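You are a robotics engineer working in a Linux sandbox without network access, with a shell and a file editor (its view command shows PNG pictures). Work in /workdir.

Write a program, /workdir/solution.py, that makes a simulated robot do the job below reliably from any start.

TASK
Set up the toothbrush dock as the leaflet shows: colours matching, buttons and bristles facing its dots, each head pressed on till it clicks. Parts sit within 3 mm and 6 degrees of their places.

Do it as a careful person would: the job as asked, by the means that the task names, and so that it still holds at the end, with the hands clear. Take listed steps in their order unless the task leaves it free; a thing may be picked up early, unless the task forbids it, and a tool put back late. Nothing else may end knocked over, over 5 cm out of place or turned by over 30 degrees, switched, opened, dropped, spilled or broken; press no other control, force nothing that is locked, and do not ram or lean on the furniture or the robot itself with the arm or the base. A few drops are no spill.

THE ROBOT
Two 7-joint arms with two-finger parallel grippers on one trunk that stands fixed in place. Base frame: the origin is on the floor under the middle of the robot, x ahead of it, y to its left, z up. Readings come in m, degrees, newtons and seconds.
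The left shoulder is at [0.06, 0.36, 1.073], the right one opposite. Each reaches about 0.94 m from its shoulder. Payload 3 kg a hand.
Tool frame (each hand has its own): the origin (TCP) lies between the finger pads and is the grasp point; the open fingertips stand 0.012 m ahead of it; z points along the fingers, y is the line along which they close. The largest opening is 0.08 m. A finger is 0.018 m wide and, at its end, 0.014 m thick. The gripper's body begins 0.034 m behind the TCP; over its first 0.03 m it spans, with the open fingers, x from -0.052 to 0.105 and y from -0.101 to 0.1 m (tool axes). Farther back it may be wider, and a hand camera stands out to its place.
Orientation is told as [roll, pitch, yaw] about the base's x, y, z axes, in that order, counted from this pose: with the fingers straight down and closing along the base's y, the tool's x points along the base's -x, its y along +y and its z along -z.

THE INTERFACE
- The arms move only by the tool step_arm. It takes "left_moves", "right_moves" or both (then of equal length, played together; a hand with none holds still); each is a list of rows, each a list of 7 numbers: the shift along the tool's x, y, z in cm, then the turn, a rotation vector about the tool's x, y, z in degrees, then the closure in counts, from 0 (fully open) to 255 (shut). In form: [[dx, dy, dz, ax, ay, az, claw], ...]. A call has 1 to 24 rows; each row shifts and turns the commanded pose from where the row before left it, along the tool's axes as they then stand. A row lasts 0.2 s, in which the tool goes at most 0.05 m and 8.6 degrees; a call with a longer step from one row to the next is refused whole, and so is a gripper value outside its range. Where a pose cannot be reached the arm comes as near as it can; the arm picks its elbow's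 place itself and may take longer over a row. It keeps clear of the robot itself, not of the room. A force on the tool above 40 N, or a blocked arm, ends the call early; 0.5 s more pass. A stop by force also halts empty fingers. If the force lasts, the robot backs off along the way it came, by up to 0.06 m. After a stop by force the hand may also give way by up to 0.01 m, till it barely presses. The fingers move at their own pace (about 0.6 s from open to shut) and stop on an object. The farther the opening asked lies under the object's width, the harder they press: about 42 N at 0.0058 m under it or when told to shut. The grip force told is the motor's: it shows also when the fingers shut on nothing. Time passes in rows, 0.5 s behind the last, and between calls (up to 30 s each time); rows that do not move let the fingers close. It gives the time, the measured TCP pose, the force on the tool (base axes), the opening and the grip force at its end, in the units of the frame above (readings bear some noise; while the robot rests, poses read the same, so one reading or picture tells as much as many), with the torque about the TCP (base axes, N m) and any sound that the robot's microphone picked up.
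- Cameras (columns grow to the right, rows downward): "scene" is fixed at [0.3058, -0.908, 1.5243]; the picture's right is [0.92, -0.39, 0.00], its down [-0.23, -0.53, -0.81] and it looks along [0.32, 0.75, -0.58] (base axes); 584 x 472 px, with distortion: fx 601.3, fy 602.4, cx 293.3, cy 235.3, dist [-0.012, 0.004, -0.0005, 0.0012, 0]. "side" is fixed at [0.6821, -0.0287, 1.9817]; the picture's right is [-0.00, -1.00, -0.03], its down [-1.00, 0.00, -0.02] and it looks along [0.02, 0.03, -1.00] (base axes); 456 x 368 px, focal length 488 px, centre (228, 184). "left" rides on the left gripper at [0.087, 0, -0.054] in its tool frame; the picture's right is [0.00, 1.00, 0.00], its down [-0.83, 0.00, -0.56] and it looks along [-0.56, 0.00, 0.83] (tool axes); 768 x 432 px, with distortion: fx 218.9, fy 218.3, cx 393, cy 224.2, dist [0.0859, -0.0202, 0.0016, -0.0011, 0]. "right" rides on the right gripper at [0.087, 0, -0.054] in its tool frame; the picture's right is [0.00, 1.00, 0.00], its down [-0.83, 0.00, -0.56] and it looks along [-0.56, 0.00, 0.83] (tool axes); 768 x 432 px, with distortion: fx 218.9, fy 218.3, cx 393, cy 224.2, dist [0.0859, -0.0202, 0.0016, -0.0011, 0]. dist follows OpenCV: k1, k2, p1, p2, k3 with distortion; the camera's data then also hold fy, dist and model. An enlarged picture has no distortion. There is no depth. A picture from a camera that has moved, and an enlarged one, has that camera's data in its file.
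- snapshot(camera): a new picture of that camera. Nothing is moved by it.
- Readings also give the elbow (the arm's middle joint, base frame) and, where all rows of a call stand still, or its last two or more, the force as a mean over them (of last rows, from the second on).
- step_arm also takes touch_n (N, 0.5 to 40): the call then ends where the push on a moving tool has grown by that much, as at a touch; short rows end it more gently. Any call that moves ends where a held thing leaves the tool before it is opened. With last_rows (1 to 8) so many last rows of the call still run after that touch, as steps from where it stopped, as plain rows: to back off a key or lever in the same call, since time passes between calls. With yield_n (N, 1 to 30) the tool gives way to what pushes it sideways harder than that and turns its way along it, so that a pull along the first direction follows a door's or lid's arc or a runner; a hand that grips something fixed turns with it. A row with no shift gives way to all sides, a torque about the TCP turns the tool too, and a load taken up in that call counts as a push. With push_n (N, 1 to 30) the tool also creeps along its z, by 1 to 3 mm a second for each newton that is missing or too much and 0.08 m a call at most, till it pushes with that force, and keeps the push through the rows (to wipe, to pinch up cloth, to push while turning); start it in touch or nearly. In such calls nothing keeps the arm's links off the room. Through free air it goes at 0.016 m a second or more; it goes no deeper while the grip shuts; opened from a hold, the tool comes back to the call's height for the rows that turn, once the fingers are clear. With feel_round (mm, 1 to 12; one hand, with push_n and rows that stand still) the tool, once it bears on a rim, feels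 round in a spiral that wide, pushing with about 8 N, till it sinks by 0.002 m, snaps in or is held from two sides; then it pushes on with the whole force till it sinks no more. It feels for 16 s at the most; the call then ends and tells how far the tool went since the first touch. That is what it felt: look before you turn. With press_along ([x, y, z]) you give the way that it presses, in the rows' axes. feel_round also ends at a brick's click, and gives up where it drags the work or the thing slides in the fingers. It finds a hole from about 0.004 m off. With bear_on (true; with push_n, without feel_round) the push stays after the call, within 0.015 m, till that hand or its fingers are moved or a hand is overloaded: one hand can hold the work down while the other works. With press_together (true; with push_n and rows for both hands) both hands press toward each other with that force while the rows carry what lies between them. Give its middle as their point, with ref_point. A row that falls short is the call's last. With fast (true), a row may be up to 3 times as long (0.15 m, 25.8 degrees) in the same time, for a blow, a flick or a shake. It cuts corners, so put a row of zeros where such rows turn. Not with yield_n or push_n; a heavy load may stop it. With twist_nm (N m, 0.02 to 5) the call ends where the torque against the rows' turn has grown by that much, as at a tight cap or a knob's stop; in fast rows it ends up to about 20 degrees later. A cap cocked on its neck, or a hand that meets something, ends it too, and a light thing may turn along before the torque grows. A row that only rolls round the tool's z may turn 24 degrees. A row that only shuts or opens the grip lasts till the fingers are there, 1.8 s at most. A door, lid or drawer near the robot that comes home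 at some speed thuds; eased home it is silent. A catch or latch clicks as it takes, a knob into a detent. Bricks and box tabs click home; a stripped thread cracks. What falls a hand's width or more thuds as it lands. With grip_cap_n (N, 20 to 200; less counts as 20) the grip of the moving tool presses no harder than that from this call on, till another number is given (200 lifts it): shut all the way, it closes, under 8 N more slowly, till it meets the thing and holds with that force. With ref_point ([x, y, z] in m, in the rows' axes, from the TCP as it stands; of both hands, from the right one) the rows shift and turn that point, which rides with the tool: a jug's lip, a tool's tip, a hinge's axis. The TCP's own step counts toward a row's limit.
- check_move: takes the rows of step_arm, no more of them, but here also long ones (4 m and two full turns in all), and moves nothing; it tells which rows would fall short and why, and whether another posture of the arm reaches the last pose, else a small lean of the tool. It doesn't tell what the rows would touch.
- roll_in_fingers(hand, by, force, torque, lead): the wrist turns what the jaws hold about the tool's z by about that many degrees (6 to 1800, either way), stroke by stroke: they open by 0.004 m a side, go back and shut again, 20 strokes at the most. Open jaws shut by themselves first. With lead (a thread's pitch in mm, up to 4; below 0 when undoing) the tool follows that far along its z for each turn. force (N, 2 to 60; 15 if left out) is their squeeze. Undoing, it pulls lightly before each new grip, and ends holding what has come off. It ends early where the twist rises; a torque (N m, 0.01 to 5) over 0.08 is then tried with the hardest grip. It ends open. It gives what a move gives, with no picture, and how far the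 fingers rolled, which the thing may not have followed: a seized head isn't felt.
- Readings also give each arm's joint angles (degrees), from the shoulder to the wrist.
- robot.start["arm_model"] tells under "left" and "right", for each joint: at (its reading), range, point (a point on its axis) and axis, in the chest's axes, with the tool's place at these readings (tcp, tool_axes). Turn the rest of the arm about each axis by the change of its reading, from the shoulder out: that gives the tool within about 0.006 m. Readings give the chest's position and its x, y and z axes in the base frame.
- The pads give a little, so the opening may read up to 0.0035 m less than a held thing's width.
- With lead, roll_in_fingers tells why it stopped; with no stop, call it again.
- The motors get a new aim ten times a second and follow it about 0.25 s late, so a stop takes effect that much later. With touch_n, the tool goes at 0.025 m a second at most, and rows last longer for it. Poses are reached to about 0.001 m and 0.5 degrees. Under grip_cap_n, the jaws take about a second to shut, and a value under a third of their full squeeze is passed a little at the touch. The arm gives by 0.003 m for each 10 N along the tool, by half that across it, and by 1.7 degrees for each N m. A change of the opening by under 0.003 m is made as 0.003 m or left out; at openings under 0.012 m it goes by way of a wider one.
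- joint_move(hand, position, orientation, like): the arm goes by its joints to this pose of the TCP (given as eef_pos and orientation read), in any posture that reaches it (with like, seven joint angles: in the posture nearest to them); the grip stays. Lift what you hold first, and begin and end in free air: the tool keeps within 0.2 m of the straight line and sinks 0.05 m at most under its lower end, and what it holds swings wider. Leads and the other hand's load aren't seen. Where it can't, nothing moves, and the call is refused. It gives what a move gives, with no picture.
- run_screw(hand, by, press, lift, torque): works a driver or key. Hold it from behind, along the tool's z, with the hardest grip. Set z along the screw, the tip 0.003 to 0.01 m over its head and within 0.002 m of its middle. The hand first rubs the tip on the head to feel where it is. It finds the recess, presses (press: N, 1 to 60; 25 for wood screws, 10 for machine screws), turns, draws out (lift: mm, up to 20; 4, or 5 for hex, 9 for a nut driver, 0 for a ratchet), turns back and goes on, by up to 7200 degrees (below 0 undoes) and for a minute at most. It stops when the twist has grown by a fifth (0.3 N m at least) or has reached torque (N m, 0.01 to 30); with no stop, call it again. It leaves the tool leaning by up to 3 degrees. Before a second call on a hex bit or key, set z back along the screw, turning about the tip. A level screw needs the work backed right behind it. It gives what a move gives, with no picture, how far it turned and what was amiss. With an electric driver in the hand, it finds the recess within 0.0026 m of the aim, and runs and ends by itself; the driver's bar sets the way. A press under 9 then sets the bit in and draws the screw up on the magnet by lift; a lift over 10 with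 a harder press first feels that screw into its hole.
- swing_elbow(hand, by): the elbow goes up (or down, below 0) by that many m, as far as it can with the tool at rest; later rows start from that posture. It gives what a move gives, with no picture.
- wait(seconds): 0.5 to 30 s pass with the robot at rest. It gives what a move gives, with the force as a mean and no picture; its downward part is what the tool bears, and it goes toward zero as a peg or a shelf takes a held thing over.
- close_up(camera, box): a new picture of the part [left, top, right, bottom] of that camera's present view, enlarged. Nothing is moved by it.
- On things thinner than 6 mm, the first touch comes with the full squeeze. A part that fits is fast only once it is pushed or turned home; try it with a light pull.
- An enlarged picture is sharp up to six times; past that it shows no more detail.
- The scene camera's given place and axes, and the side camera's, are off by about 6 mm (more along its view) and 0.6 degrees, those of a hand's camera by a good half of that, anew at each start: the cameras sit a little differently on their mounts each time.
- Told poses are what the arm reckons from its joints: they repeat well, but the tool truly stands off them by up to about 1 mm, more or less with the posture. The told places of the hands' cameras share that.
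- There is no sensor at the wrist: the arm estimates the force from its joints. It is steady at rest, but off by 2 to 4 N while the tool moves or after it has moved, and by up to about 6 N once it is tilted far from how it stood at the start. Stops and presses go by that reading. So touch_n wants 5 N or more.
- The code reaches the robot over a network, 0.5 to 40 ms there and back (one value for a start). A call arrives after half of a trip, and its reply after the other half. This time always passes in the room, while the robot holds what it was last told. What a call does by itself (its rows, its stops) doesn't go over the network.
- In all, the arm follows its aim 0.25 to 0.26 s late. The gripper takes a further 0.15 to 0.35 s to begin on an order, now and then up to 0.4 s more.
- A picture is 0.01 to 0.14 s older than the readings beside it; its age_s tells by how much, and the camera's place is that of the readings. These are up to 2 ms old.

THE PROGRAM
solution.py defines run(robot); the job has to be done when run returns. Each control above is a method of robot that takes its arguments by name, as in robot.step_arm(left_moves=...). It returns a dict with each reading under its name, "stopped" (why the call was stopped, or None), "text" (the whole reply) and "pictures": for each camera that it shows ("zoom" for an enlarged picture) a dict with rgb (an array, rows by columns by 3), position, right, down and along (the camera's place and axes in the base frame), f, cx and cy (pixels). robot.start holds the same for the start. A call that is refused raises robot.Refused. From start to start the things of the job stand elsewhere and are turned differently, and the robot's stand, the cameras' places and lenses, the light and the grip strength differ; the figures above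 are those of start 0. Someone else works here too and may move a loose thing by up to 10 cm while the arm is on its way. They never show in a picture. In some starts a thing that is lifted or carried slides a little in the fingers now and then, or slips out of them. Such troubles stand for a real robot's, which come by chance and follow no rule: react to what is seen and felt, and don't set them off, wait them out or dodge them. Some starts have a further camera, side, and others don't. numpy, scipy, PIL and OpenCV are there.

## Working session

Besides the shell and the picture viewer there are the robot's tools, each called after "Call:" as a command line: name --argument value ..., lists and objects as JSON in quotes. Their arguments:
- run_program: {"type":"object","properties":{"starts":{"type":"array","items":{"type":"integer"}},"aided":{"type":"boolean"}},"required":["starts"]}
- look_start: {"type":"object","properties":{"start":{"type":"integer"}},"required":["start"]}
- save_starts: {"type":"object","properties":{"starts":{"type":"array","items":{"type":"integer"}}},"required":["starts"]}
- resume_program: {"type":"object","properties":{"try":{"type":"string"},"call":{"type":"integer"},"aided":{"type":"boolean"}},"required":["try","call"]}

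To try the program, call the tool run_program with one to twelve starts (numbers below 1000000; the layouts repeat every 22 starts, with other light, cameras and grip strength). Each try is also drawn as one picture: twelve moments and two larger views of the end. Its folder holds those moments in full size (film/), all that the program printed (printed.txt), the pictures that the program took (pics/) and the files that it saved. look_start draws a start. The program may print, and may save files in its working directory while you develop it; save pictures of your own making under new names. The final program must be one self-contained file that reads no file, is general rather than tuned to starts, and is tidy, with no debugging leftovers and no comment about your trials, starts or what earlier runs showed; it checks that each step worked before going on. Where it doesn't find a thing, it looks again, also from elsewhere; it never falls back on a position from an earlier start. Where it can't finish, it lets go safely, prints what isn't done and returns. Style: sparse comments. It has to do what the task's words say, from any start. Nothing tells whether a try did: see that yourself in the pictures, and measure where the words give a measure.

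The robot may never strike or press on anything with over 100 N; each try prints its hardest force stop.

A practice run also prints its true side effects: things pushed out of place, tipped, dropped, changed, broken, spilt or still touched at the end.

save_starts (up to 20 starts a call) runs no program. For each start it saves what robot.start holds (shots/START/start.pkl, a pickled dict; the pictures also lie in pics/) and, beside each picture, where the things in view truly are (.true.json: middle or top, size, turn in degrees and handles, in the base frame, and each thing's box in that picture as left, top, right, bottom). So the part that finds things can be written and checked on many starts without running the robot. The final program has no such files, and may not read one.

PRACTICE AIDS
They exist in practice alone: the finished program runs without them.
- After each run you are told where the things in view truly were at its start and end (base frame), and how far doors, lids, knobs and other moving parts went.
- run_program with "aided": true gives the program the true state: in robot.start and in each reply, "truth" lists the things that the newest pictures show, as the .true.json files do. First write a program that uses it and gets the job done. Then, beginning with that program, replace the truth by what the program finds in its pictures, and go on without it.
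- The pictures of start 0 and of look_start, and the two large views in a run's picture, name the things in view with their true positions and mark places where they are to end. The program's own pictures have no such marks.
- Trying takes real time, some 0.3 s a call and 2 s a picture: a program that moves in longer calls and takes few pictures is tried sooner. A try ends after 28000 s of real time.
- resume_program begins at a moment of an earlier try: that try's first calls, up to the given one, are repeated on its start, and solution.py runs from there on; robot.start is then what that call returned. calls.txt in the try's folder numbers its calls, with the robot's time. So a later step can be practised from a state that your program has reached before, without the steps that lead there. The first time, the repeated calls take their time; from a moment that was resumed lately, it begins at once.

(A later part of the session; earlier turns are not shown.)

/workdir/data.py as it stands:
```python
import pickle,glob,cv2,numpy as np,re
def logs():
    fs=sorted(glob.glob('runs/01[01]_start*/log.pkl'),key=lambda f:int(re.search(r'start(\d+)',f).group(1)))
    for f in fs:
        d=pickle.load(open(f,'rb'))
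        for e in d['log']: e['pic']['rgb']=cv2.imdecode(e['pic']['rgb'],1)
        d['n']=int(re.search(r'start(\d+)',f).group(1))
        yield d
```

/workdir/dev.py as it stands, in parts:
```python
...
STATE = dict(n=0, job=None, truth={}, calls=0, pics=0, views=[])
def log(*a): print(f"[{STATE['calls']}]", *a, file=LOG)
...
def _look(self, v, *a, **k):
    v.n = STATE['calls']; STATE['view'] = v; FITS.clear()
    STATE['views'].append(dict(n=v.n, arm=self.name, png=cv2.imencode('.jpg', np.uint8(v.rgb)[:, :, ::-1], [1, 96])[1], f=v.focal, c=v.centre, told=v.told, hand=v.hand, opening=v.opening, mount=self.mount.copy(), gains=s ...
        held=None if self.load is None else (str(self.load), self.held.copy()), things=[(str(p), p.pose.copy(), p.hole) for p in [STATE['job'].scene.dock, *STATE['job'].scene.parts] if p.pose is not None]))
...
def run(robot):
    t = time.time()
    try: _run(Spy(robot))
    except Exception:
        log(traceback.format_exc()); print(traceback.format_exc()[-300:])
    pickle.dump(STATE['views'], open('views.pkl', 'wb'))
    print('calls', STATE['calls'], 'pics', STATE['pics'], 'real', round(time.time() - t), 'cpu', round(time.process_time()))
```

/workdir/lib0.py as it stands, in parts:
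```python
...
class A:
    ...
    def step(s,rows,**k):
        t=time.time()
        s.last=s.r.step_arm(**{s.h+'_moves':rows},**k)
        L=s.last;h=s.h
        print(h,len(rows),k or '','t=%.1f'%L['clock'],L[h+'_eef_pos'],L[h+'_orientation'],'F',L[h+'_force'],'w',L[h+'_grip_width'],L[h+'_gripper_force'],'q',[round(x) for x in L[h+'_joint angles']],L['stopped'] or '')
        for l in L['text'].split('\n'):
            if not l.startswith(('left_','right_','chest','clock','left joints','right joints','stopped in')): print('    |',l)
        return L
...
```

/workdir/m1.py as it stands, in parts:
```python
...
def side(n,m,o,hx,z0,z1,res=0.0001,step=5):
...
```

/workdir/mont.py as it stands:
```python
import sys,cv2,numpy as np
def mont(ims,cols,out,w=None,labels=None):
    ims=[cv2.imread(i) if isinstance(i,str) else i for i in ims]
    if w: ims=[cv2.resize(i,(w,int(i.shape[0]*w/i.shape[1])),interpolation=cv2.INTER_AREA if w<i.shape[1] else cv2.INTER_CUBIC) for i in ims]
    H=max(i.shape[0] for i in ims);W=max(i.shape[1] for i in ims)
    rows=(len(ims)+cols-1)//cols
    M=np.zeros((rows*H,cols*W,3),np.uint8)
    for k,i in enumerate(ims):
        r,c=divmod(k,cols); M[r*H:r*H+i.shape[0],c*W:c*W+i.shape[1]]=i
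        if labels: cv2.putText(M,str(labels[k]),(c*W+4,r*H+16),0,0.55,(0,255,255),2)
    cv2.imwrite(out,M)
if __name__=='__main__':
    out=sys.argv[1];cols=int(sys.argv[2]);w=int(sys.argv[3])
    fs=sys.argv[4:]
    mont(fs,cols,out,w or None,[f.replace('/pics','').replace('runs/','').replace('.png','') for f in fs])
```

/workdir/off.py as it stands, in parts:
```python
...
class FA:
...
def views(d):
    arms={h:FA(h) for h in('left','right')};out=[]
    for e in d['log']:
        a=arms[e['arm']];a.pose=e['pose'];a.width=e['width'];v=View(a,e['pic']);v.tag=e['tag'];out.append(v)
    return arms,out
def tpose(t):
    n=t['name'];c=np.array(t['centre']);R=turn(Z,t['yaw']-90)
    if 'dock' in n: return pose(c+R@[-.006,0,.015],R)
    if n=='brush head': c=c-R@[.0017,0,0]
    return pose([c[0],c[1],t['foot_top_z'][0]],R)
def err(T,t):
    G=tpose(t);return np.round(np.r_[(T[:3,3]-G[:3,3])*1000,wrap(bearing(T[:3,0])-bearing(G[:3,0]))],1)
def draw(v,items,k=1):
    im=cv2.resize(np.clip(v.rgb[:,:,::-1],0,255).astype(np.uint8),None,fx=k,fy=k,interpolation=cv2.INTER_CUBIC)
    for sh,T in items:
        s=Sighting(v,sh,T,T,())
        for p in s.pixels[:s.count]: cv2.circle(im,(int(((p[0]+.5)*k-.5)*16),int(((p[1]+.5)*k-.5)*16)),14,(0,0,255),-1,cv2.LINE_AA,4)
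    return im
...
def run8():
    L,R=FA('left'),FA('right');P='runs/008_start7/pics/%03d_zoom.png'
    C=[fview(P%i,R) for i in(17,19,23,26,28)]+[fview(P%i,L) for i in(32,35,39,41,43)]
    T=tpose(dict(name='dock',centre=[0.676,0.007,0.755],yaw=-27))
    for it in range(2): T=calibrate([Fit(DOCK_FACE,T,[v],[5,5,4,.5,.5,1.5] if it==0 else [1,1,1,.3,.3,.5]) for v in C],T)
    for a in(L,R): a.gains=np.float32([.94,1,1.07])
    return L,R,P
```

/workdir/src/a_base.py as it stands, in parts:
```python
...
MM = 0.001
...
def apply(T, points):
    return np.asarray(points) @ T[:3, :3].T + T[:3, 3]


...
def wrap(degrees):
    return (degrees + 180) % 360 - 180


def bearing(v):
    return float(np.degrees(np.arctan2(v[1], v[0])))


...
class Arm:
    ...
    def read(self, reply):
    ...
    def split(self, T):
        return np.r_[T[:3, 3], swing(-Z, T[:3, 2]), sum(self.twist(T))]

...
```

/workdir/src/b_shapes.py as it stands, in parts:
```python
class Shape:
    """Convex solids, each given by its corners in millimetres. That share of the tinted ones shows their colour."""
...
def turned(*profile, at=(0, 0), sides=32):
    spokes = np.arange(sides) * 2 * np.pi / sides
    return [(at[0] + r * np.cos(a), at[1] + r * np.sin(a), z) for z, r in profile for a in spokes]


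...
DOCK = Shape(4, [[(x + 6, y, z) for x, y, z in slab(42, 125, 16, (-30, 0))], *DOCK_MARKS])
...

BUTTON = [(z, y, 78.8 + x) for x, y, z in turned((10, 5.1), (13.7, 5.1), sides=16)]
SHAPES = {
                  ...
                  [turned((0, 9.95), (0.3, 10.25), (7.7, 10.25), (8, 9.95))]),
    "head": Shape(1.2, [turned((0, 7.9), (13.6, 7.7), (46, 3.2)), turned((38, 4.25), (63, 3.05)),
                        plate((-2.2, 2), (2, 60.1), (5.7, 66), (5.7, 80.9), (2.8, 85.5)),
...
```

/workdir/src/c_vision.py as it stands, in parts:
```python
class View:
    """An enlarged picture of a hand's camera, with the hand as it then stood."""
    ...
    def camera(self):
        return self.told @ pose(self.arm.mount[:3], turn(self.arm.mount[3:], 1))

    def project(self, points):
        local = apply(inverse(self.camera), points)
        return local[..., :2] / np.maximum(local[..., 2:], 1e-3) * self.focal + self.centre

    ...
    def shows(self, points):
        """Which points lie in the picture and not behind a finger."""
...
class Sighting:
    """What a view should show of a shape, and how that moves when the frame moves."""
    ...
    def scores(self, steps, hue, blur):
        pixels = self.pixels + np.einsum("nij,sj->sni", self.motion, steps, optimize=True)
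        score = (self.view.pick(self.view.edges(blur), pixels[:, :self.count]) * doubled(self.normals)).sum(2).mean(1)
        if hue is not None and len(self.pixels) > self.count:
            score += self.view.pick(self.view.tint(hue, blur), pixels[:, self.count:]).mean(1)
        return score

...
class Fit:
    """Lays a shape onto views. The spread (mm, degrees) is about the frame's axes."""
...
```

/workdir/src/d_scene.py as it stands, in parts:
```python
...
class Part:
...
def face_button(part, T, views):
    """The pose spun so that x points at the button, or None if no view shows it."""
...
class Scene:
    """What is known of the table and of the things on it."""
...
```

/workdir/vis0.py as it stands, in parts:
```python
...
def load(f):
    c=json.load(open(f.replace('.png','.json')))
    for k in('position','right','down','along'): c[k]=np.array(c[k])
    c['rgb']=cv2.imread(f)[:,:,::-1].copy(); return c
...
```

```bash
cd /workdir; ls runs/013_start0 | head -5; grep -v "^\[[0-9]*\]     [a-z]* \(handle\|ring\)\|^\[[0-9]*\]     \(head\|timer\)\|truth.*\(tray\|tub\)" runs/013_start0/log.txt | cut -c1-190 | head -120
```

```text
calls.txt
film
film.png
log.txt
pics
[20]   follow off right [-1.6  1.1 -1.1] 0.1
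[22]   follow off right [-1.6  1.2 -0.6] 0.1
[25]   follow off right [-1.3  1.5 -0.3] 0.1
[29] calib right 0.7389 1.00/0.00 1.00/0.00 0.84/0.00 0.97/0.00 1.00/0.00 1.00/0.00 0.92/0.00 1.00/0.00
[40] calib left 0.74 1.00/0.00 0.96/0.00 0.99/0.00 0.95/0.00 1.00/0.00 0.97/0.00 1.00/0.00 0.99/0.00
[40] SURVEY table 0.7395 front 0.564 dock [787.8, 6.6, 769.5] h132.8 t0.0 fixtures 2 [[-5.28, -0.13, 7.41, 0.06, 0.36, -0.1], [-2.73, -0.07, 10.12, -0.33, -0.04, -0.31]]
[40]   choose dock left cost 2.0 open 34 tilt 12 in-part 180 take h-47 put h180  0.0s
[42]   grip 34 -> 34.3
[43]   locate dock 0.90/0.00 [788.3, 6.1, 769.9] h132.9 t0.0 moved [ 0.5 -0.5  0.5] 0.1 True
[43]   choose dock left cost 1.6 open 34 tilt 12 in-part 180 take h-47 put h180  0.0s
[45]   lower [-0.1  0.  -0. ] 0.3 F [-0.8 -3.1  1. ]
[46]   lower [0.2 0.2 0.1] 0.3 F [-0.5 -2.2  2. ]
[47]   grip 0 -> 28.5
[52]    REPLY step_arm {'touch_n': 7} stopped in row 5 (left hand): the force on the tool changed by as much as was asked; the commanded pose now lies on the row's line, as far along as the 
[53]    REPLY step_arm {'touch_n': 7} stopped in row 2 (left hand): the force on the tool changed by as much as was asked; the commanded pose now lies on the row's line, as far along as the 
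[53]   lower [0.3 0.9 1.9] 1.2 F [-0.4 -0.5 -7.9]
[54]    REPLY step_arm {'touch_n': 9} stopped in row 2 (left hand): the force on the tool changed by as much as was asked; the commanded pose now lies on the row's line, as far along as the 
[54]   lower [0.9 0.8 9.8] 1.1 F [-0.9 -0.8 -8.2]
[54] TROUBLE something is in the way of the dock
[57]   lower [ 0.1  0.3 -0. ] 0.2 F [ 1.3 -1.9 -8.6]
[58]   lower [0.6 0.  1.2] 0.8 F [-0.2 -3.2 -4.5]
[60]   grip 34 -> 33.4
[62]       truth toothbrush dock [0.676, 0.02, 0.755] h -1.0 tilt 0 foot 0.74
[62] TROUBLE the dock is not where it was
[62]   locate dock 0.20/0.00 [674.0, 20.0, 778.2] h0.0 t0.0 moved [0. 0. 0.] 0.0 True
[63]   follow off left [-0.4 -2.1  0.4] 0.4
[64]   grip 80 -> 80.0
[66]   follow off left [-1.2 -2.5  2.5] 0.4
[68]   follow off left [-0.4 -2.3  1.2] 0.4
[70]   follow off left [ 0.5 -2.4 -0.5] 0.4
[76]   follow off right [-1.5  2.2 -0.7] 0.1
[78]   follow off right [-1.1  2.5 -0.3] 0.1
[79] SURVEY table 0.7395 front 0.564 dock [669.9, 20.9, 769.5] h-0.5 t0.0 fixtures 2 [[-5.28, -0.13, 7.41, 0.06, 0.36, -0.1], [-2.73, -0.07, 10.12, -0.33, -0.04, -0.31]]
[79] INSTALL handle 0 clock None
[79]   choose blue handle left cost 2.3 open 34 tilt 0 in-part 180 take h12 put h179  0.2s
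[80]   follow off right [-1.   2.5 -0.7] 0.2
[81]   follow off left [-0.2 -1.5 -1.5] 0.4
[82]   grip 34 -> 33.5
[83]   locate blue handle 0.83/0.94 0.85/0.95 [792.1, 382.5, 746.9] h-165.7 t0.2 moved [ 0.4 -0.6  0.1] 1.8 True
[83]   choose blue handle left cost 1.9 open 34 tilt 0 in-part 180 take h14 put h179  0.2s
[85]   lower [-0.   0.3  0.1] 0.1 F [ 0.4 -2.2  1.6]
[86]   lower [-0.   0.3  0.1] 0.1 F [ 0.7 -1.1  1.3]
[87]   grip 0 -> 21.8
[90]   follow off left [-2.4 -1.2 -0.7] 0.5
[91]       truth blue toothbrush handle [0.666, -0.076, 0.861] h -2.0 tilt 0 foot 0.788
[91]   in hand blue handle 0.87/0.98 w 21.8 change [-0.1 -0.4  0.5] [ 0.3 -0.2  0.3]
[91]   seat 0.99/0.00 moved [-0.4 -0.5  0.2] foot off [-2.8  0.1 40.6] 0.4
[93]   lower [ 0.6  0.5 -0.2] 0.5 F [ 0.1 -0.8 -0.1]
[94]       truth blue toothbrush handle [0.669, -0.076, 0.847] h -1.0 tilt 0 foot 0.773
[94]   in hand blue handle 0.86/0.99 w 21.8 change [-0.1 -0.1  0.1] [-0.   0.1  0.1]
[94]   seat 1.00/0.00 moved [ 0.1 -0.1  0. ] foot off [ 0.4 -0.4 25.6] 0.4
[96]   lower [ 0.3 -0.4  0.8] 0.2 F [-0.7 -2.   0.9]
[98]   grip 34 -> 33.9
[99]   follow off left [-2.4 -0.8 -0.3] 0.5
[100]       truth blue toothbrush handle [0.669, -0.076, 0.822] h -1.0 tilt 0 foot 0.748
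[100]   seat 0.71/0.00 moved [-0.  -0.2  0.1] foot off  
[100]   VERIFY blue handle 0.83/0.98 0.84/0.97 0.63/0.92 0.65/0.94 [0.3 0.  0.6] yaw -1.5 tilt 0.1 0
[100] INSTALL handle 1 clock None
[100]   choose pink handle left cost 3.9 open 34 tilt 0 in-part -120 take h8 put h-120  0.5s
[103]   grip 34 -> 33.9
[104]   locate pink handle 0.83/0.91 [687.8, 291.8, 746.9] h128.1 t0.0 moved [ 0.4 -0.7  0.4] 0.1 False
[104]   choose pink handle left cost 2.8 open 34 tilt 12 in-part 140 take h18 put h140  0.3s
[106]   grip 34 -> 33.9
[107]   locate pink handle 0.78/1.00 [687.5, 291.7, 747.1] h-121.9 t0.1 moved [-0.3 -0.1  0.2] 0.1 False
[107]   choose pink handle left cost 2.7 open 34 tilt 12 in-part -140 take h-152 put h-140  0.2s
[110]   grip 34 -> 33.9
[111]   locate pink handle 0.65/1.00 [688.2, 292.3, 746.8] h-11.9 t0.1 moved [ 0.7  0.5 -0.3] 0.1 False
[111]   choose pink handle left cost 2.5 open 34 tilt 12 in-part -140 take h-42 put h-140  0.2s
[113]   grip 34 -> 33.9
[114]   locate pink handle 0.75/0.80 0.77/0.86 [686.9, 292.1, 746.9] h128.4 t0.1 moved [-1.3 -0.1  0.1] 30.3 True
[114]   choose pink handle left cost 3.1 open 34 tilt 12 in-part -130 take h-2 put h-130  0.4s
[116]   grip 34 -> 33.9
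[117]   locate pink handle 0.84/0.82 0.84/0.83 [686.5, 291.9, 747.4] h142.1 t0.0 moved [-0.4 -0.2  0.5] 13.7 True
[117]   choose pink handle left cost 2.3 open 34 tilt 12 in-part -140 take h2 put h-140  0.2s
[119]   lower [ 0.8  0.8 -0.1] 0.3 F [-0.2 -2.8  1.4]
[120]   lower [-1.1 -0.3 -0.1] 0.3 F [-1.  -2.6  2.7]
[121]   grip 0 -> 21.8
[125]       truth pink toothbrush handle [0.667, -0.029, 0.862] h -14.0 tilt 0 foot 0.788
[125]   in hand pink handle 0.83/0.98 0.83/0.98 w 21.8 change [ 0.3 -0.4  0.9] [ 1.3 -0.2  6.5]
[125]   seat 0.98/0.00 moved [ 0.2  0.4 -0. ] foot off [-2.1 -1.1 41.2] 0.4
[127]   lower [-0.4  0.  -0.5] 0.3 F [-0.4 -1.6 -0.4]
[128]       truth pink toothbrush handle [0.668, -0.028, 0.847] h -7.0 tilt 0 foot 0.773
[128]   in hand pink handle 0.84/0.96 w 21.8 change [ 0.  0. -0.] [ 0.  -0.   0.1]
[128]   seat 0.98/0.00 moved [0. 0. 0.] foot off [-0.7 -0.2 25.4] 0.2
[130]   lower [ 0.2 -0.4  0.6] 0.4 F [ 0.4 -1.1  1.7]
[132]   grip 34 -> 33.8
[134]       truth pink toothbrush handle [0.669, -0.028, 0.822] h -7.0 tilt 0 foot 0.748
[134]   seat 0.89/0.00 moved [-0.1 -0.1  0.1] foot off  
[134]   VERIFY pink handle 0.86/0.97 0.87/0.96 0.65/0.90 0.66/0.90 [0.1 0.3 0.8] yaw -1.8 tilt 0.0 1
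[134] INSTALL handle 2 clock None
[134]   choose green handle left cost 2.0 open 34 tilt 12 in-part 140 take h-46 put h140  0.2s
[136]   grip 34 -> 33.8
[137]   locate green handle 0.85/1.00 0.89/1.00 [770.9, 274.4, 746.3] h-177.8 t0.0 moved [ 0.5 -1.2 -0.1] 8.1 True
[137]   choose green handle left cost 1.6 open 34 tilt 12 in-part 140 take h-38 put h140  0.2s
[139]   lower [-0.2  0.2  0.1] 0.2 F [-0.1 -1.6  1.7]
[140]   lower [0.2 0.3 0.8] 0.2 F [-1.  -1.4  1.3]
[141]   grip 0 -> 21.8
[144]   follow off left [-1.6 -1.4  0.7] 0.2
[145]       truth green toothbrush handle [0.668, 0.019, 0.864] h -4.0 tilt 0 foot 0.79
[145]   in hand green handle 0.85/0.89 w 21.8 change [ 0.  -0.4 -0. ] [-0.2  0.3 -0.1]
[145]   seat 0.99/0.00 moved [ 0.4 -0.1  0. ] foot off [-2.3 -1.7 42.9] 0.3
[147]   lower [ 0.2  0.3 -0.3] 0.3 F [-0.8 -3.6  1. ]
[148]       truth green toothbrush handle [0.67, 0.021, 0.847] h -4.0 tilt 0 foot 0.773
[148]   in hand green handle 0.89/0.88 w 21.8 change [ 0. -0.  0.] [-0.1 -0.1 -0.1]
[148]   seat 0.98/0.00 moved [ 0.1 -0.   0.1] foot off [-0.2  0.6 25.9] 0.1
[150]   lower [-0.5 -0.6  0.7] 0.1 F [ 0.9 -2.4  0.9]
[152]   grip 34 -> 33.9
[153]   follow off left [-1.4 -1.4  0.8] 0.3
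[154]       truth green toothbrush handle [0.67, 0.02, 0.822] h -4.0 tilt 0 foot 0.748
[154]   seat 0.88/0.00 moved [-0.  -0.2  0. ] foot off  
[154] TROUBLE the green handle does not sit right
[154]   VERIFY green handle 0.67/0.86 0.73/0.88 0.61/0.80 0.63/0.86 [-0.  -0.1  0.4] yaw -9.2 tilt 0.1 None
[155]   follow off left [-1.5 -1.3  0.6] 0.3
[156]   grip 80 -> 80.0
[162]   follow off left [-1.9 -0.9  0.3] 0.5
[165]   follow off right [-0.7  3.1 -0.9] 0.4
[167]   follow off right [-0.8  2.9 -1.5] 0.2
[169]   follow off right [-1.1  3.6 -0.6] 0.2
[170] SURVEY table 0.7395 front 0.564 dock [669.5, 20.8, 769.5] h-0.6 t0.0 fixtures 2 [[-5.28, -0.13, 7.41, 0.06, 0.36, -0.1], [-2.73, -0.07, 10.12, -0.33, -0.04, -0.31]]
[170] INSTALL handle 2 clock None
```

```bash
cd /workdir; cat > lg.sh <<'E'
#!/bin/bash
# lg.sh run from to
grep -v "^\[[0-9]*\]     [a-z]* \(handle\|ring\)\|^\[[0-9]*\]     \(head\|timer\)\|truth.*\(tray\|tub\)\|follow off" runs/$1/log.txt | awk -F'[][]' -v a=${2:-0} -v b=${3:-99999} '$2>=a && $2<=b' | cut -c1-${4:-170}
E
chmod +x lg.sh; ./lg.sh 013_start0 215 330 | head -70; grep -m1 -A3 "^\[52\]" runs/013_start0/log.txt | head -1 | cut -c1-500; grep "REPLY" runs/013_start0/log.txt | tail -2 | cut -c1-500; cd runs/013_start0; python3 ../../mont.py ../../pics/m.png 4 440 v0104_locate.jpg v0114_locate.jpg v0117_locate.jpg v0125_held.jpg v0134_verify.jpg v0145_held.jpg v0154_verify.jpg v0100_verify.jpg
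```

```text
[217]   grip 31 -> 31.3
[218]   locate orange ring 0.80/0.91 [649.9, -353.9, 745.2] h-180.0 t0.0 moved [-0.4  0.5  0.2] 0.0 True
[218]   choose orange ring right cost 1.2 open 31 tilt 0 in-part 180 take h0 put h39  0.1s
[220]   lower [0.4 0.5 0.2] 0.2 F [0.8 2.5 1.9]
[221]   lower [-1.  -0.3 -0.2] 0.3 F [1.7 1.7 0.6]
[222]   grip 0 -> 19.5
[226]       truth orange marker ring [0.67, 0.068, 0.92] h 165.0 tilt 0 foot 0.915
[226]   in hand orange ring 0.66/0.88 0.85/0.93 w 19.5 change [-0.7  0.1  0.1] [ 0.1 -2.2 -0.1]
[226]   seat 0.72/0.98 moved [-1.  -0.3 -0.5] foot off [ 1.5  1.9 47.8] 2.3
[228]   lower [ 0.5  0.2 -0.8] 0.2 F [0.7 0.7 0.8]
[229]       truth orange marker ring [0.67, 0.067, 0.882] h 165.0 tilt 2 foot 0.878
[229]   in hand orange ring 0.66/0.92 0.74/0.89 w 19.5 change [ 2.4 -0.  -2.7] [ 0.1  7.6 -0.1]
[229]   seat 0.78/0.97 moved [ 0.6  0.6 -0.6] foot off [-3. -3. 14.] 7.4
[231]    REPLY step_arm {'touch_n': 6} stopped in row 2 (right hand): the force on the tool changed by as much as was asked; the commanded pose now lies on the row's line
[231]   lower [-0.   0.5 10.5] 0.2 F [0.4 0.  0.2]
[233]   lower [-0.  -0.1  0. ] 0.2 F [1.  0.1 0.5]
[234]       truth orange marker ring [0.673, 0.069, 0.88] h 165.0 tilt 4 foot 0.875
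[234]   in hand orange ring 0.77/0.89 w 19.5 change [-0.1  0.1  0.1] [-0.  -0.1  0.1]
[234]   seat 0.81/0.97 moved [ 0.5  0.5 -0.4] foot off [-0.2 -0.3 11.6] 0.3
[236]    REPLY step_arm {'touch_n': 6} stopped in row 2 (right hand): the force on the tool changed by as much as was asked; the commanded pose now lies on the row's line
[236]   lower [-0.4  0.6 10.8] 0.4 F [-0.1  1.3  1.2]
[238]   lower [-0.4 -0.8  0.2] 0.3 F [-0.1  1.3 -0.1]
[239]   in hand orange ring 0.74/0.93 w 19.5 change [-0.3  0.1  0.1] [-0.   0.2  0.1]
[239]   seat 0.81/0.98 moved [ 0.2  0.2 -0.3] foot off [-0.3 -0.6 11.8] 0.2
[241]    REPLY step_arm {'touch_n': 6} stopped in row 2 (right hand): the force on the tool changed by as much as was asked; the commanded pose now lies on the row's line
[241]   lower [ 0.8  0.8 10.8] 0.3 F [-0.3  1.1  0.5]
[243]   lower [-0.3 -0.2 -0.9] 0.3 F [-0.7  2.1  0.9]
[244]       truth orange marker ring [0.673, 0.07, 0.879] h 165.0 tilt 3 foot 0.874
[244]   in hand orange ring 0.74/0.92 w 19.5 change [-0.2  0.   0.1] [0.  0.3 0. ]
[244]   seat 0.81/0.97 moved [ 0.2  0.1 -0.2] foot off [ 0.2 -0.  10.6] 0.3
[246]    REPLY step_arm {'touch_n': 6} stopped in row 2 (right hand): the force on the tool changed by as much as was asked; the commanded pose now lies on the row's line
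[246]   lower [ 0.6  0.  11.1] 0.4 F [-0.1  0.5 -0.1]
[248]   lower [-0.6 -0.7 -0.1] 0.4 F [0.6 1.8 0. ]
[249]       truth orange marker ring [0.673, 0.069, 0.88] h 165.0 tilt 3 foot 0.875
[249]   in hand orange ring 0.74/0.89 w 19.5 change [-0.2  0.   0.1] [ 0.   0.1 -0. ]
[249]   seat 0.83/0.97 moved [-0.   0.1 -0.2] foot off [-0.2 -0.5 11.3] 0.2
[251]    REPLY step_arm {'touch_n': 6} stopped in row 2 (right hand): the force on the tool changed by as much as was asked; the commanded pose now lies on the row's line
[251]   lower [ 0.2  1.3 11. ] 0.3 F [ 2.   0.8 -1. ]
[253]   lower [0.2 0.8 0.5] 0.3 F [ 1.1  0.7 -0.1]
[254]       truth orange marker ring [0.673, 0.07, 0.88] h 165.0 tilt 3 foot 0.875
[254]   in hand orange ring 0.70/0.87 0.70/0.87 w 19.5 change [-0.  0.  0.] [-0.  -0.1  0. ]
[254]   seat 0.84/0.97 moved [ 0.1  0.1 -0.3] foot off [ 0.3  0.9 11.8] 0.5
[256]    REPLY step_arm {'touch_n': 6} stopped in row 2 (right hand): the force on the tool changed by as much as was asked; the commanded pose now lies on the row's line
[256]   lower [ 0.1 -0.8 11.1] 0.2 F [1.  1.6 0. ]
[258]   lower [-0.3  0.4  0.5] 0.2 F [1.1 1.  0.3]
[259]       truth orange marker ring [0.673, 0.07, 0.88] h 165.0 tilt 2 foot 0.875
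[259]   in hand orange ring 0.72/0.89 w 19.5 change [-0.2  0.   0.1] [0.  0.3 0. ]
[259]   seat 0.82/0.97 moved [ 0.2 -0.   0.1] foot off [-0.1  0.5 11.6] 0.4
[261]    REPLY step_arm {'touch_n': 6} stopped in row 2 (right hand): the force on the tool changed by as much as was asked; the commanded pose now lies on the row's line
[261]   lower [ 0.8 -0.2 10.1] 0.1 F [1.2 1.5 1.9]
[263]   lower [-0.6  0.5 -0.2] 0.1 F [0.2 1.3 2. ]
[264]       truth orange marker ring [0.673, 0.07, 0.879] h 165.0 tilt 2 foot 0.875
[264]   in hand orange ring 0.72/0.90 w 19.5 change [-0.3  0.   0.1] [ 0.   0.2 -0. ]
[264]   seat 0.82/0.98 moved [ 0.1  0.3 -0.1] foot off [-0.1  0.6 11.2] 0.2
[266]    REPLY step_arm {'touch_n': 6} stopped in row 2 (right hand): the force on the tool changed by as much as was asked; the commanded pose now lies on the row's line
[266]   lower [ 0.7 -0.  11. ] 0.2 F [-0.9  1.   1.4]
[267] TROUBLE the orange ring does not go in
[271]   grip 80 -> 80.0
[273]       truth orange marker ring [0.481, -0.4, 1.072] h 126.0 tilt 5 foot 1.067
[275]       truth orange marker ring [0.481, -0.401, 1.072] h 126.0 tilt 5 foot 1.067
[280]       truth orange marker ring [0.618, -0.05, 1.062] h 128.0 tilt 20 foot 1.053
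[282]       truth orange marker ring [0.658, -0.3, 1.062] h 128.0 tilt 20 foot 1.053
[284]       truth orange marker ring [0.658, -0.559, 1.062] h 128.0 tilt 20 foot 1.053
[284] SURVEY table 0.7395 front 0.564 dock [670.0, 20.5, 769.5] h-0.6 t0.0 fixtures 2 [[-5.28, -0.13, 7.41, 0.06, 0.36, -0.1], [-2.73, -0.07, 10.12, -0.33, -0.04, -0.31]]
[286]    REPLY step_arm {} None | right hand out of reach, approached as far as the arm can: row 4 (row 4: the arm is stretched; short by 0.018 m and 0.0 degrees)
[287]    REPLY step_arm {} None | right hand out of reach, approached as far as the arm can: row 1 (row 1: the arm is stretched; short by 0.027 m and 0.0 degrees)
[287] TROUBLE the right hand does not get there
[298]       truth orange marker ring [0.619, -0.05, 1.062] h 128.0 tilt 20 foot 1.053
[300]       truth orange marker ring [0.659, -0.3, 1.062] h 128.0 tilt 20 foot 1.053
[302]       truth orange marker ring [0.659, -0.559, 1.062] h 128.0 tilt 20 foot 1.053
[52]    REPLY step_arm {'touch_n': 7} stopped in row 5 (left hand): the force on the tool changed by as much as was asked; the commanded pose now lies on the row's line, as far along as the tool got | 
[379]    REPLY step_arm {} None | right hand out of reach, approached as far as the arm can: row 3 (row 3: the arm is stretched; short by 0.022 m and 0.0 degrees)
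[380]    REPLY step_arm {} None | right hand out of reach, approached as far as the arm can: row 1 (row 1: the arm is stretched; short by 0.027 m and 0.0 degrees)
```

View /workdir/pics/m.png

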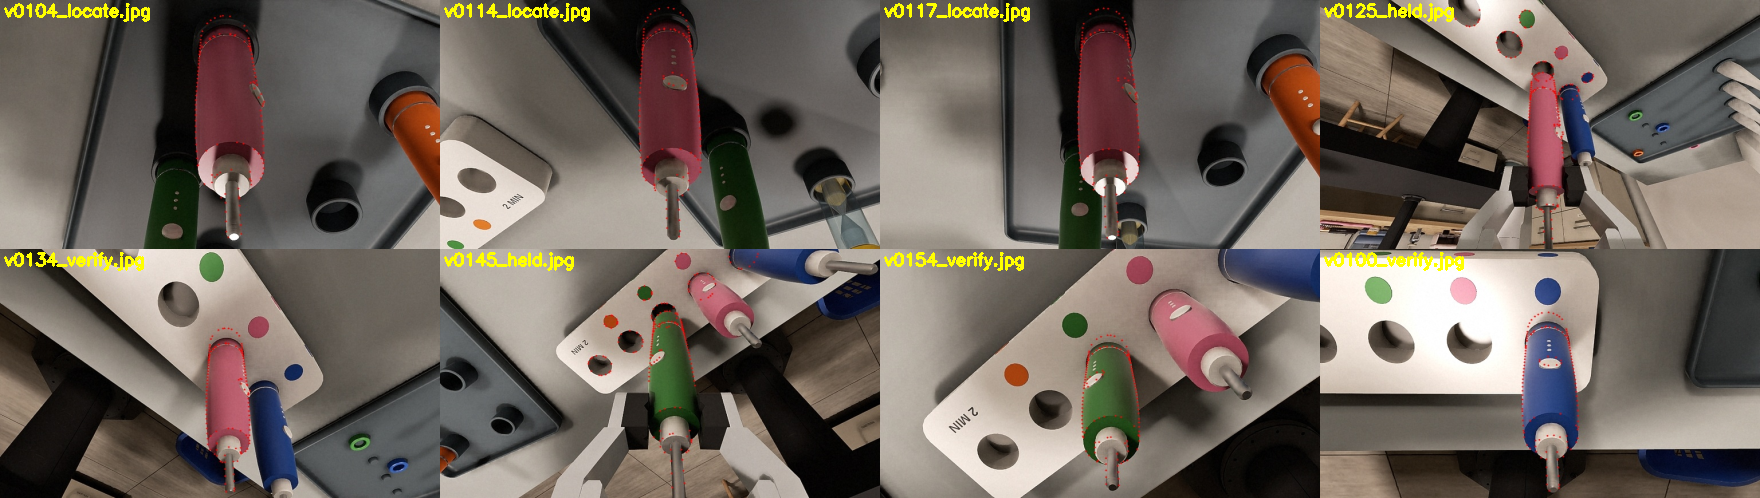

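```bash
cd /workdir/runs/013_start0; python3 ../../mont.py ../../pics/m.png 2 760 v0218_locate.jpg v0226_held.jpg v0229_held.jpg v0264_held.jpg
```

```text
(no output)
```

View /workdir/pics/m.png

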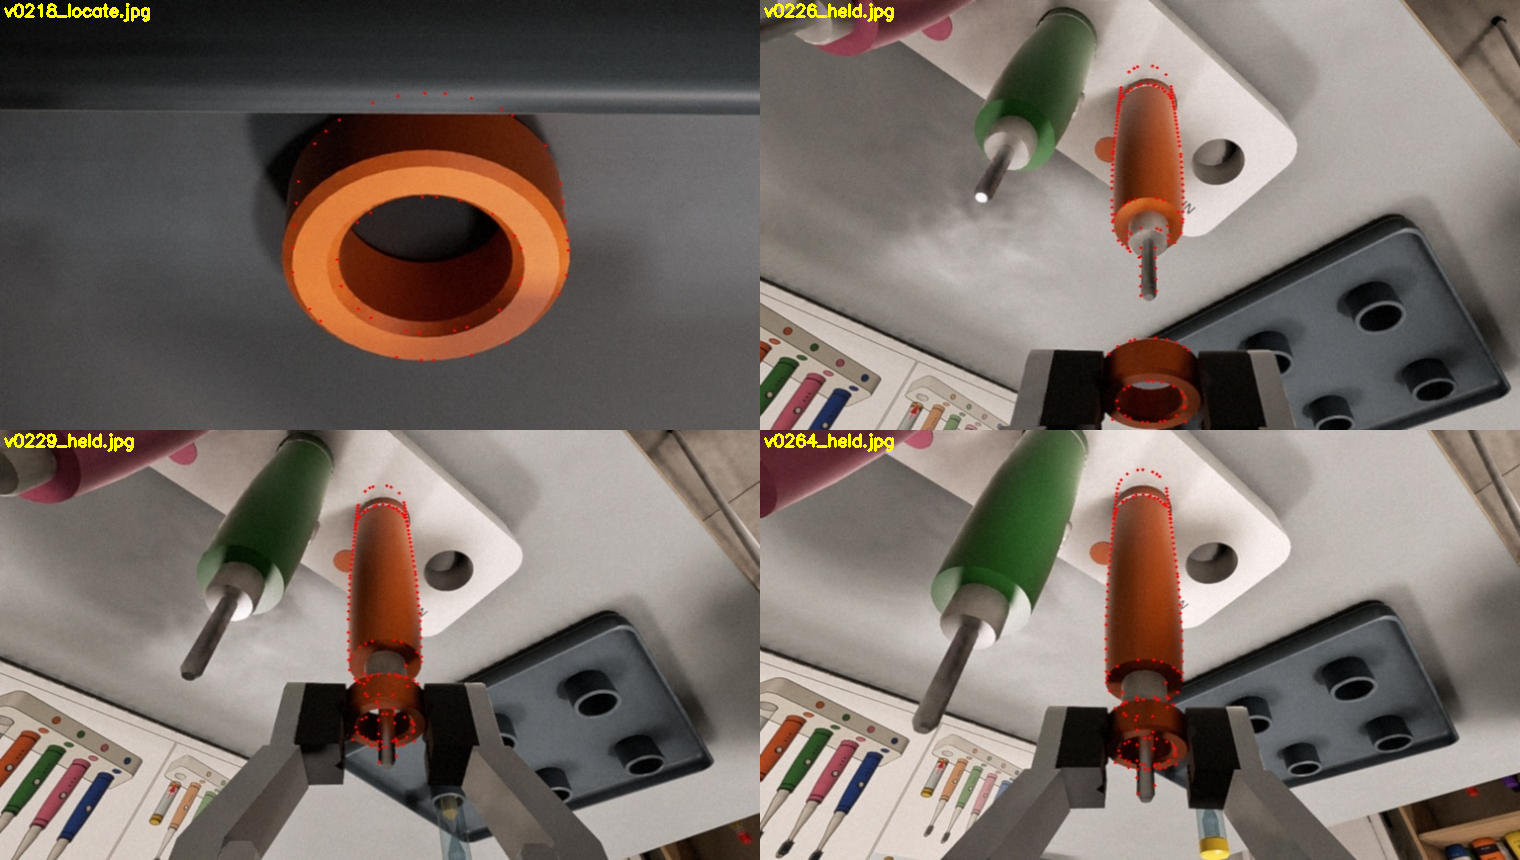

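```bash
cd /workdir; python3 - <<'E'
s=open('dev.py').read()
s=s.replace("gains=self.gains.copy(),","gains=self.gains.copy(), truth=STATE['last'].get('truth'),")
open('dev.py','w').write(s)
p='src/b_shapes.py';s=open(p).read()
a=s.index("BUTTON = ");b=s.index('    "head": Shape')
s=s[:a]+'''HANDLE_BODY = turned((0, 11.8), (1.5, 13), (74, 13), (100, 12), (118, 10.6))
BUTTON_CORNERS = [(x, y, 78.8 + z) for y, z, _ in turned((0, 5.1), sides=24)
                  for x in (13.7, np.sqrt((12.9 - z / 26) ** 2 - y * y))]
BODY, BUTTON = Shape(6, [HANDLE_BODY]), Shape(0.6, [BUTTON_CORNERS])
SHAPES = {
    "dock": DOCK,
    "handle": Shape(2, [turned((117, 6), (126, 6)), turned((125, 2), (146, 2), (147, 1.4), sides=16),
                        turned((28.9, 13.1), (30.1, 13.1))], [HANDLE_BODY]),
    "ring": Shape(0.8, [turned((-0.05, 7.4), (8.1, 7.4)), turned((-0.05, 9.55), (8.05, 9.55))],
                  [turned((0, 9.55), (0.7, 10.25), (7.3, 10.25), (8, 9.55))]),
'''+s[b:]
open(p,'w').write(s)
E
cat >> off.py <<'E'
def rviews(run):
    out=[];T={}
    lines=[l for l in open(f'runs/{run}/log.txt') if ' truth ' in l]
    for e in pickle.load(open(f'runs/{run}/views.pkl','rb')):
        a=FA(e['arm']);a.mount=e['mount'];a.gains=e['gains'];a.width=e['opening']
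        t=e['told'];v=View(a,dict(rgb=cv2.imdecode(e['png'],1)[:,:,::-1],f=e['f'],cx=e['c'][0],cy=e['c'][1],position=t[:3,3],right=t[:3,0],down=t[:3,1],along=t[:3,2]))
        v.hand=e['hand'];v.n=e['n'];v.e=e;v.truth=e.get('truth')
        if v.truth is None and run.startswith('013'):
            K={t['name']:t for t in json.load(open(glob.glob('shots/0/pics/*side.true.json')[0]))['things']}
            for l in lines:
                m=re.match(r'\[(\d+)\]\s+truth (.*) (\[.*\]) h (\S+) tilt (\S+) foot (\S+)',l)
                if int(m[1])<=v.n: K[m[2]]=dict(name=m[2],centre=eval(m[3]),yaw=float(m[4])+90,tilt=float(m[5]),foot_top_z=[float(m[6]),0])
            v.truth=list(K.values())
        out.append(v)
    return out
E
cat > t9.py <<'E'
from off import *
ims=[];rows=[]
def items():
    for v in rviews('013_start0'):
        if v.n>80 and v.n<270:
            for t in v.truth:
                if 'toothbrush handle' in t['name']: yield v,t
    L,R,P=run8() if 0 else (0,0,0)
sc=Scene()
for v,t in items():
    p=Part('handle',t['name'].split()[0]);T=tpose(t)
    b=apply(T,[.0137,0,.0788]);eye=v.camera[:3,3]
    off=wrap(bearing(eye-b)-bearing(T[:3,0]));scale=v.focal*MM/np.linalg.norm(eye-b)
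    if abs(off)>70 or not v.shows(b[None])[0] or scale<2 or not v.shows(apply(T,[[0,0,.12]]))[0]: continue
    f=Fit(p.shape,T,[v],(1,1,.3,.2,.2,.01),p.hue)
    if f.quality<.6: continue
    S=face_button(p,f.pose,[v])
    if S is None: print(v.n,p,round(off),'none');continue
    g=Fit(BUTTON,S,[v],(.01,.01,.4,.01,.01,7),None,None,[(BODY,S)])
    print(v.n,p,'off',round(off),'scale',round(scale,1),'coarse',err(S,t)[3],'fine',err(g.pose,t)[3],'sup',round(g.support,2),'dz',round(g.step[2]*1000,1))
    c=v.project(b).astype(int);r=int(12*scale);im=draw(v,[(BUTTON,g.pose)],3)[max(0,(c[1]-r)*3):(c[1]+r)*3,max(0,(c[0]-r)*3):(c[0]+r)*3];ims.append(im)
mont(ims[:24],8,'pics/m.png',200)
E
python3 t9.py; ./lg.sh 013_start0 170 200 130 | grep -v "lower\|grip"
```

```text
83 blue handle off 4 scale 4.6 coarse 0.0 fine -0.3 sup 0.29 dz -0.0
91 blue handle off 6 scale 2.8 coarse 0.0 fine -0.1 sup 0.58 dz 0.3
94 blue handle off 7 scale 2.9 coarse 0.0 fine 0.1 sup 0.51 dz 0.2
100 blue handle off 5 scale 3.7 coarse -2.0 fine -0.2 sup 0.26 dz -0.0
114 pink handle off 16 scale 4.1 coarse 2.0 fine 0.6 sup 0.51 dz 0.1
117 pink handle off 61 scale 3.9 coarse 4.0 fine -0.1 sup 0.55 dz 0.3
125 pink handle off 65 scale 2.3 coarse 6.0 fine 1.3 sup 0.48 dz 0.2
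128 pink handle off 64 scale 2.4 coarse 6.0 fine 1.3 sup 0.67 dz 0.2
134 blue handle off 70 scale 2.4 coarse 10.0 fine 4.1 sup 0.6 dz 0.1
134 pink handle off 64 scale 2.8 coarse 4.0 fine 1.0 sup 0.67 dz 0.0
137 green handle off -47 scale 5.2 coarse 4.0 fine 2.0 sup 0.41 dz 0.0
145 pink handle off 18 scale 2.4 coarse -2.0 fine -3.6 sup 0.65 dz -0.0
145 green handle off -38 scale 3.0 coarse 4.0 fine 3.3 sup 0.59 dz 0.1
148 pink handle off 18 scale 2.6 coarse -2.0 fine -0.2 sup 0.52 dz 0.1
148 green handle off -40 scale 3.0 coarse 4.0 fine 3.3 sup 0.7 dz -0.1
154 pink handle off 15 scale 3.9 coarse -2.0 fine -0.9 sup 0.36 dz 0.0
154 green handle off -42 scale 3.8 coarse -4.0 fine 0.6 sup 0.48 dz 0.1
182 pink handle off 16 scale 2.4 coarse 0.0 fine -1.9 sup 0.64 dz 0.1
185 pink handle off 16 scale 2.7 coarse -2.0 fine -2.5 sup 0.44 dz 0.1
191 pink handle off 17 scale 3.9 coarse 2.0 fine -1.8 sup 0.3 dz -0.0
196 orange handle off 46 scale 4.0 coarse -2.0 fine -0.8 sup 0.36 dz -0.0
204 orange handle off 48 scale 2.4 coarse -4.0 fine -1.3 sup 0.57 dz 0.1
207 orange handle off 48 scale 2.5 coarse 0.0 fine -1.9 sup 0.54 dz 0.2
213 green handle off -45 scale 2.5 coarse 0.0 fine -0.0 sup 0.48 dz 0.1
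213 orange handle off 48 scale 2.9 coarse -2.0 fine 0.0 sup 0.61 dz 0.0
[170] SURVEY table 0.7395 front 0.564 dock [669.5, 20.8, 769.5] h-0.6 t0.0 fixtures 2 [[-5.28, -0.13, 7.41, 0.06, 0.36, -0.1], [-2
[170] INSTALL handle 2 clock None
[170]   choose green handle right cost 2.4 open 34 tilt 12 in-part 150 take h40 put h149  0.2s
[174]   locate green handle 0.85/0.73 0.82/0.72 [669.2, 20.8, 747.2] h-102.5 t0.2 moved [-0.9  0.3 -0.1] 7.3 True
[174]   choose green handle right cost 1.1 open 34 tilt 12 in-part 140 take h38 put h139  0.1s
[182]       truth green toothbrush handle [0.67, 0.02, 0.864] h 98.0 tilt 0 foot 0.79
[182]   in hand green handle 0.82/0.85 w 22.4 change [-0.1  0.1  0.2] [0.2 0.1 0.5]
[182]   seat 0.98/0.00 moved [ 0.5 -0.4 -0.2] foot off [-0.3  1.  42.1] 0.3
[185]       truth green toothbrush handle [0.67, 0.019, 0.847] h 99.0 tilt 0 foot 0.774
[185]   in hand green handle 0.79/0.82 w 22.4 change [-0. -0.  0.] [ 0.1  0.2 -0.2]
[185]   seat 0.96/0.00 moved [-0.3  0.4 -0.2] foot off [-0.1 -1.  25.7] 0.3
[191]       truth green toothbrush handle [0.67, 0.021, 0.822] h 99.0 tilt 0 foot 0.748
[191]   seat 0.95/0.00 moved [-0.2 -0.2  0. ] foot off  
[191]   VERIFY green handle 0.85/0.78 0.56/0.74 [0.2 0.4 0.4] yaw -0.0 tilt 0.1 2
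[191] INSTALL handle 3 clock None
[191]   choose orange handle left cost 3.0 open 34 tilt 12 in-part -140 take h75 put h-140  0.4s
[196]   locate orange handle 0.86/0.99 0.84/0.99 [709.6, 399.3, 746.5] h-143.6 t0.1 moved [ 0.1 -0.5  0.2] 1.0 True
[196]   choose orange handle left cost 2.5 open 34 tilt 12 in-part -140 take h76 put h-140  0.2s
```

View /workdir/pics/m.png

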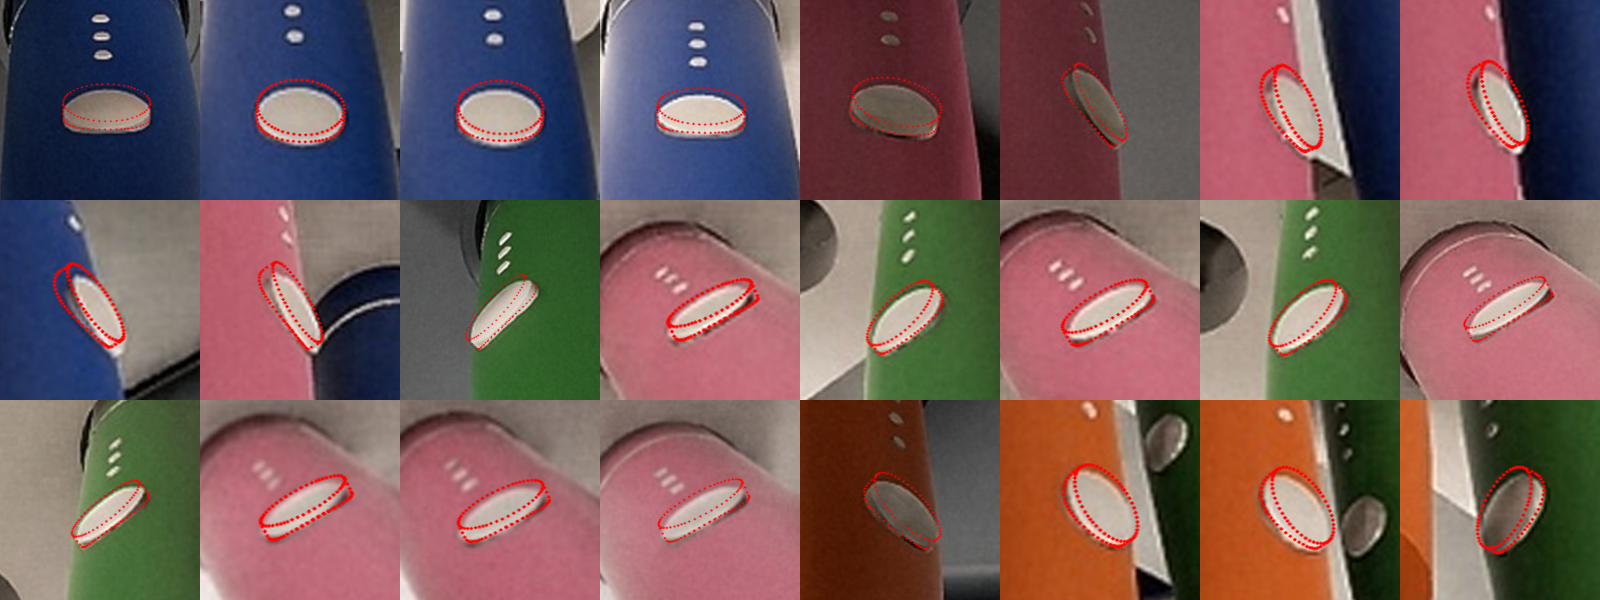

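```bash
cd /workdir; cat > t10.py <<'E'
from off import *
from scipy.optimize import minimize
D=[]
for v in rviews('013_start0'):
  if v.n>80 and v.n<270:
    for t in v.truth:
        if 'toothbrush handle' not in t['name']: continue
        p=Part('handle',t['name'].split()[0]);T=tpose(t)
        b=apply(T,[.0137,0,.0788]);eye=v.camera[:3,3]
        off=wrap(bearing(eye-b)-bearing(T[:3,0]));scale=v.focal*MM/np.linalg.norm(eye-b)
        if abs(off)>66 or not v.shows(b[None])[0] or scale<2 or not v.shows(apply(T,[[0,0,.12]]))[0]: continue
        f=Fit(p.shape,T,[v],(1,1,.3,.2,.2,.01),p.hue)
        if f.quality>.6 and face_button(p,f.pose,[v]) is not None: D.append((v,f.pose,p,t,off))
def mk(z0,r,x,lean,dr): return Shape(0.6,[[(xx,y,z0+z) for y,z,_ in turned((0,r),sides=24) for xx in (x-lean*z,np.sqrt((dr-z/26)**2-y*y))]])
def sc(q):
    S=mk(*q);return -np.mean([Sighting(v,S,T,T,[(BODY,T)]).scores(np.zeros((1,6)),None,1)[0] for v,T,*_ in D])
best=min((minimize(sc,x0,method='Nelder-Mead',options=dict(initial_simplex=np.array(x0)+np.vstack([np.zeros(5),np.diag([.6,.3,.4,.03,.1])]),maxfev=160)) for x0 in ([79.5,5,13.7,0,12.9],[80,5,14,0,12.9])),key=lambda r:r.fun)
print(best.x,best.fun,sc([78.8,5.1,13.7,0,12.9]));B=mk(*best.x);ims=[];o=[]
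for v,T,p,t,off in D:
    S=face_button(p,T,[v]);g=Fit(B,S,[v],(.01,.01,.5,.01,.01,6),None,None,[(BODY,S)]);o.append(f"{off:.0f}:{err(g.pose,t)[3]}/{g.support:.2f}")
    b=apply(T,[.0137,0,.0788]);scale=v.focal*MM/np.linalg.norm(v.camera[:3,3]-b);c=v.project(b).astype(int);r=int(12*scale);ims.append(draw(v,[(B,g.pose)],3)[max(0,(c[1]-r)*3):(c[1]+r)*3,max(0,(c[0]-r)*3):(c[0]+r)*3])
print(*o);mont(ims[:16],8,'pics/m.png',200)
E
python3 t10.py
```

```text
[7.96374968e+01 5.05219025e+00 1.30069812e+01 6.04525857e-02
 1.29565226e+01] -0.9489686780113326 -0.500838751592656
4:-0.2/0.94 6:0.1/1.00 7:0.4/0.99 5:-0.0/0.98 16:1.3/0.81 61:-0.4/0.84 65:0.1/0.84 64:0.3/0.91 64:-1.0/0.84 -47:0.4/0.84 18:-0.6/0.95 -38:1.7/0.92 18:-0.5/0.96 -40:2.1/0.87 15:-0.7/0.99 -42:0.2/0.94 16:0.1/0.92 16:0.1/0.97 17:-0.1/0.85 46:-0.3/0.84 48:0.3/0.91 48:0.4/0.88 -45:-0.3/0.84 48:-1.4/0.90
```

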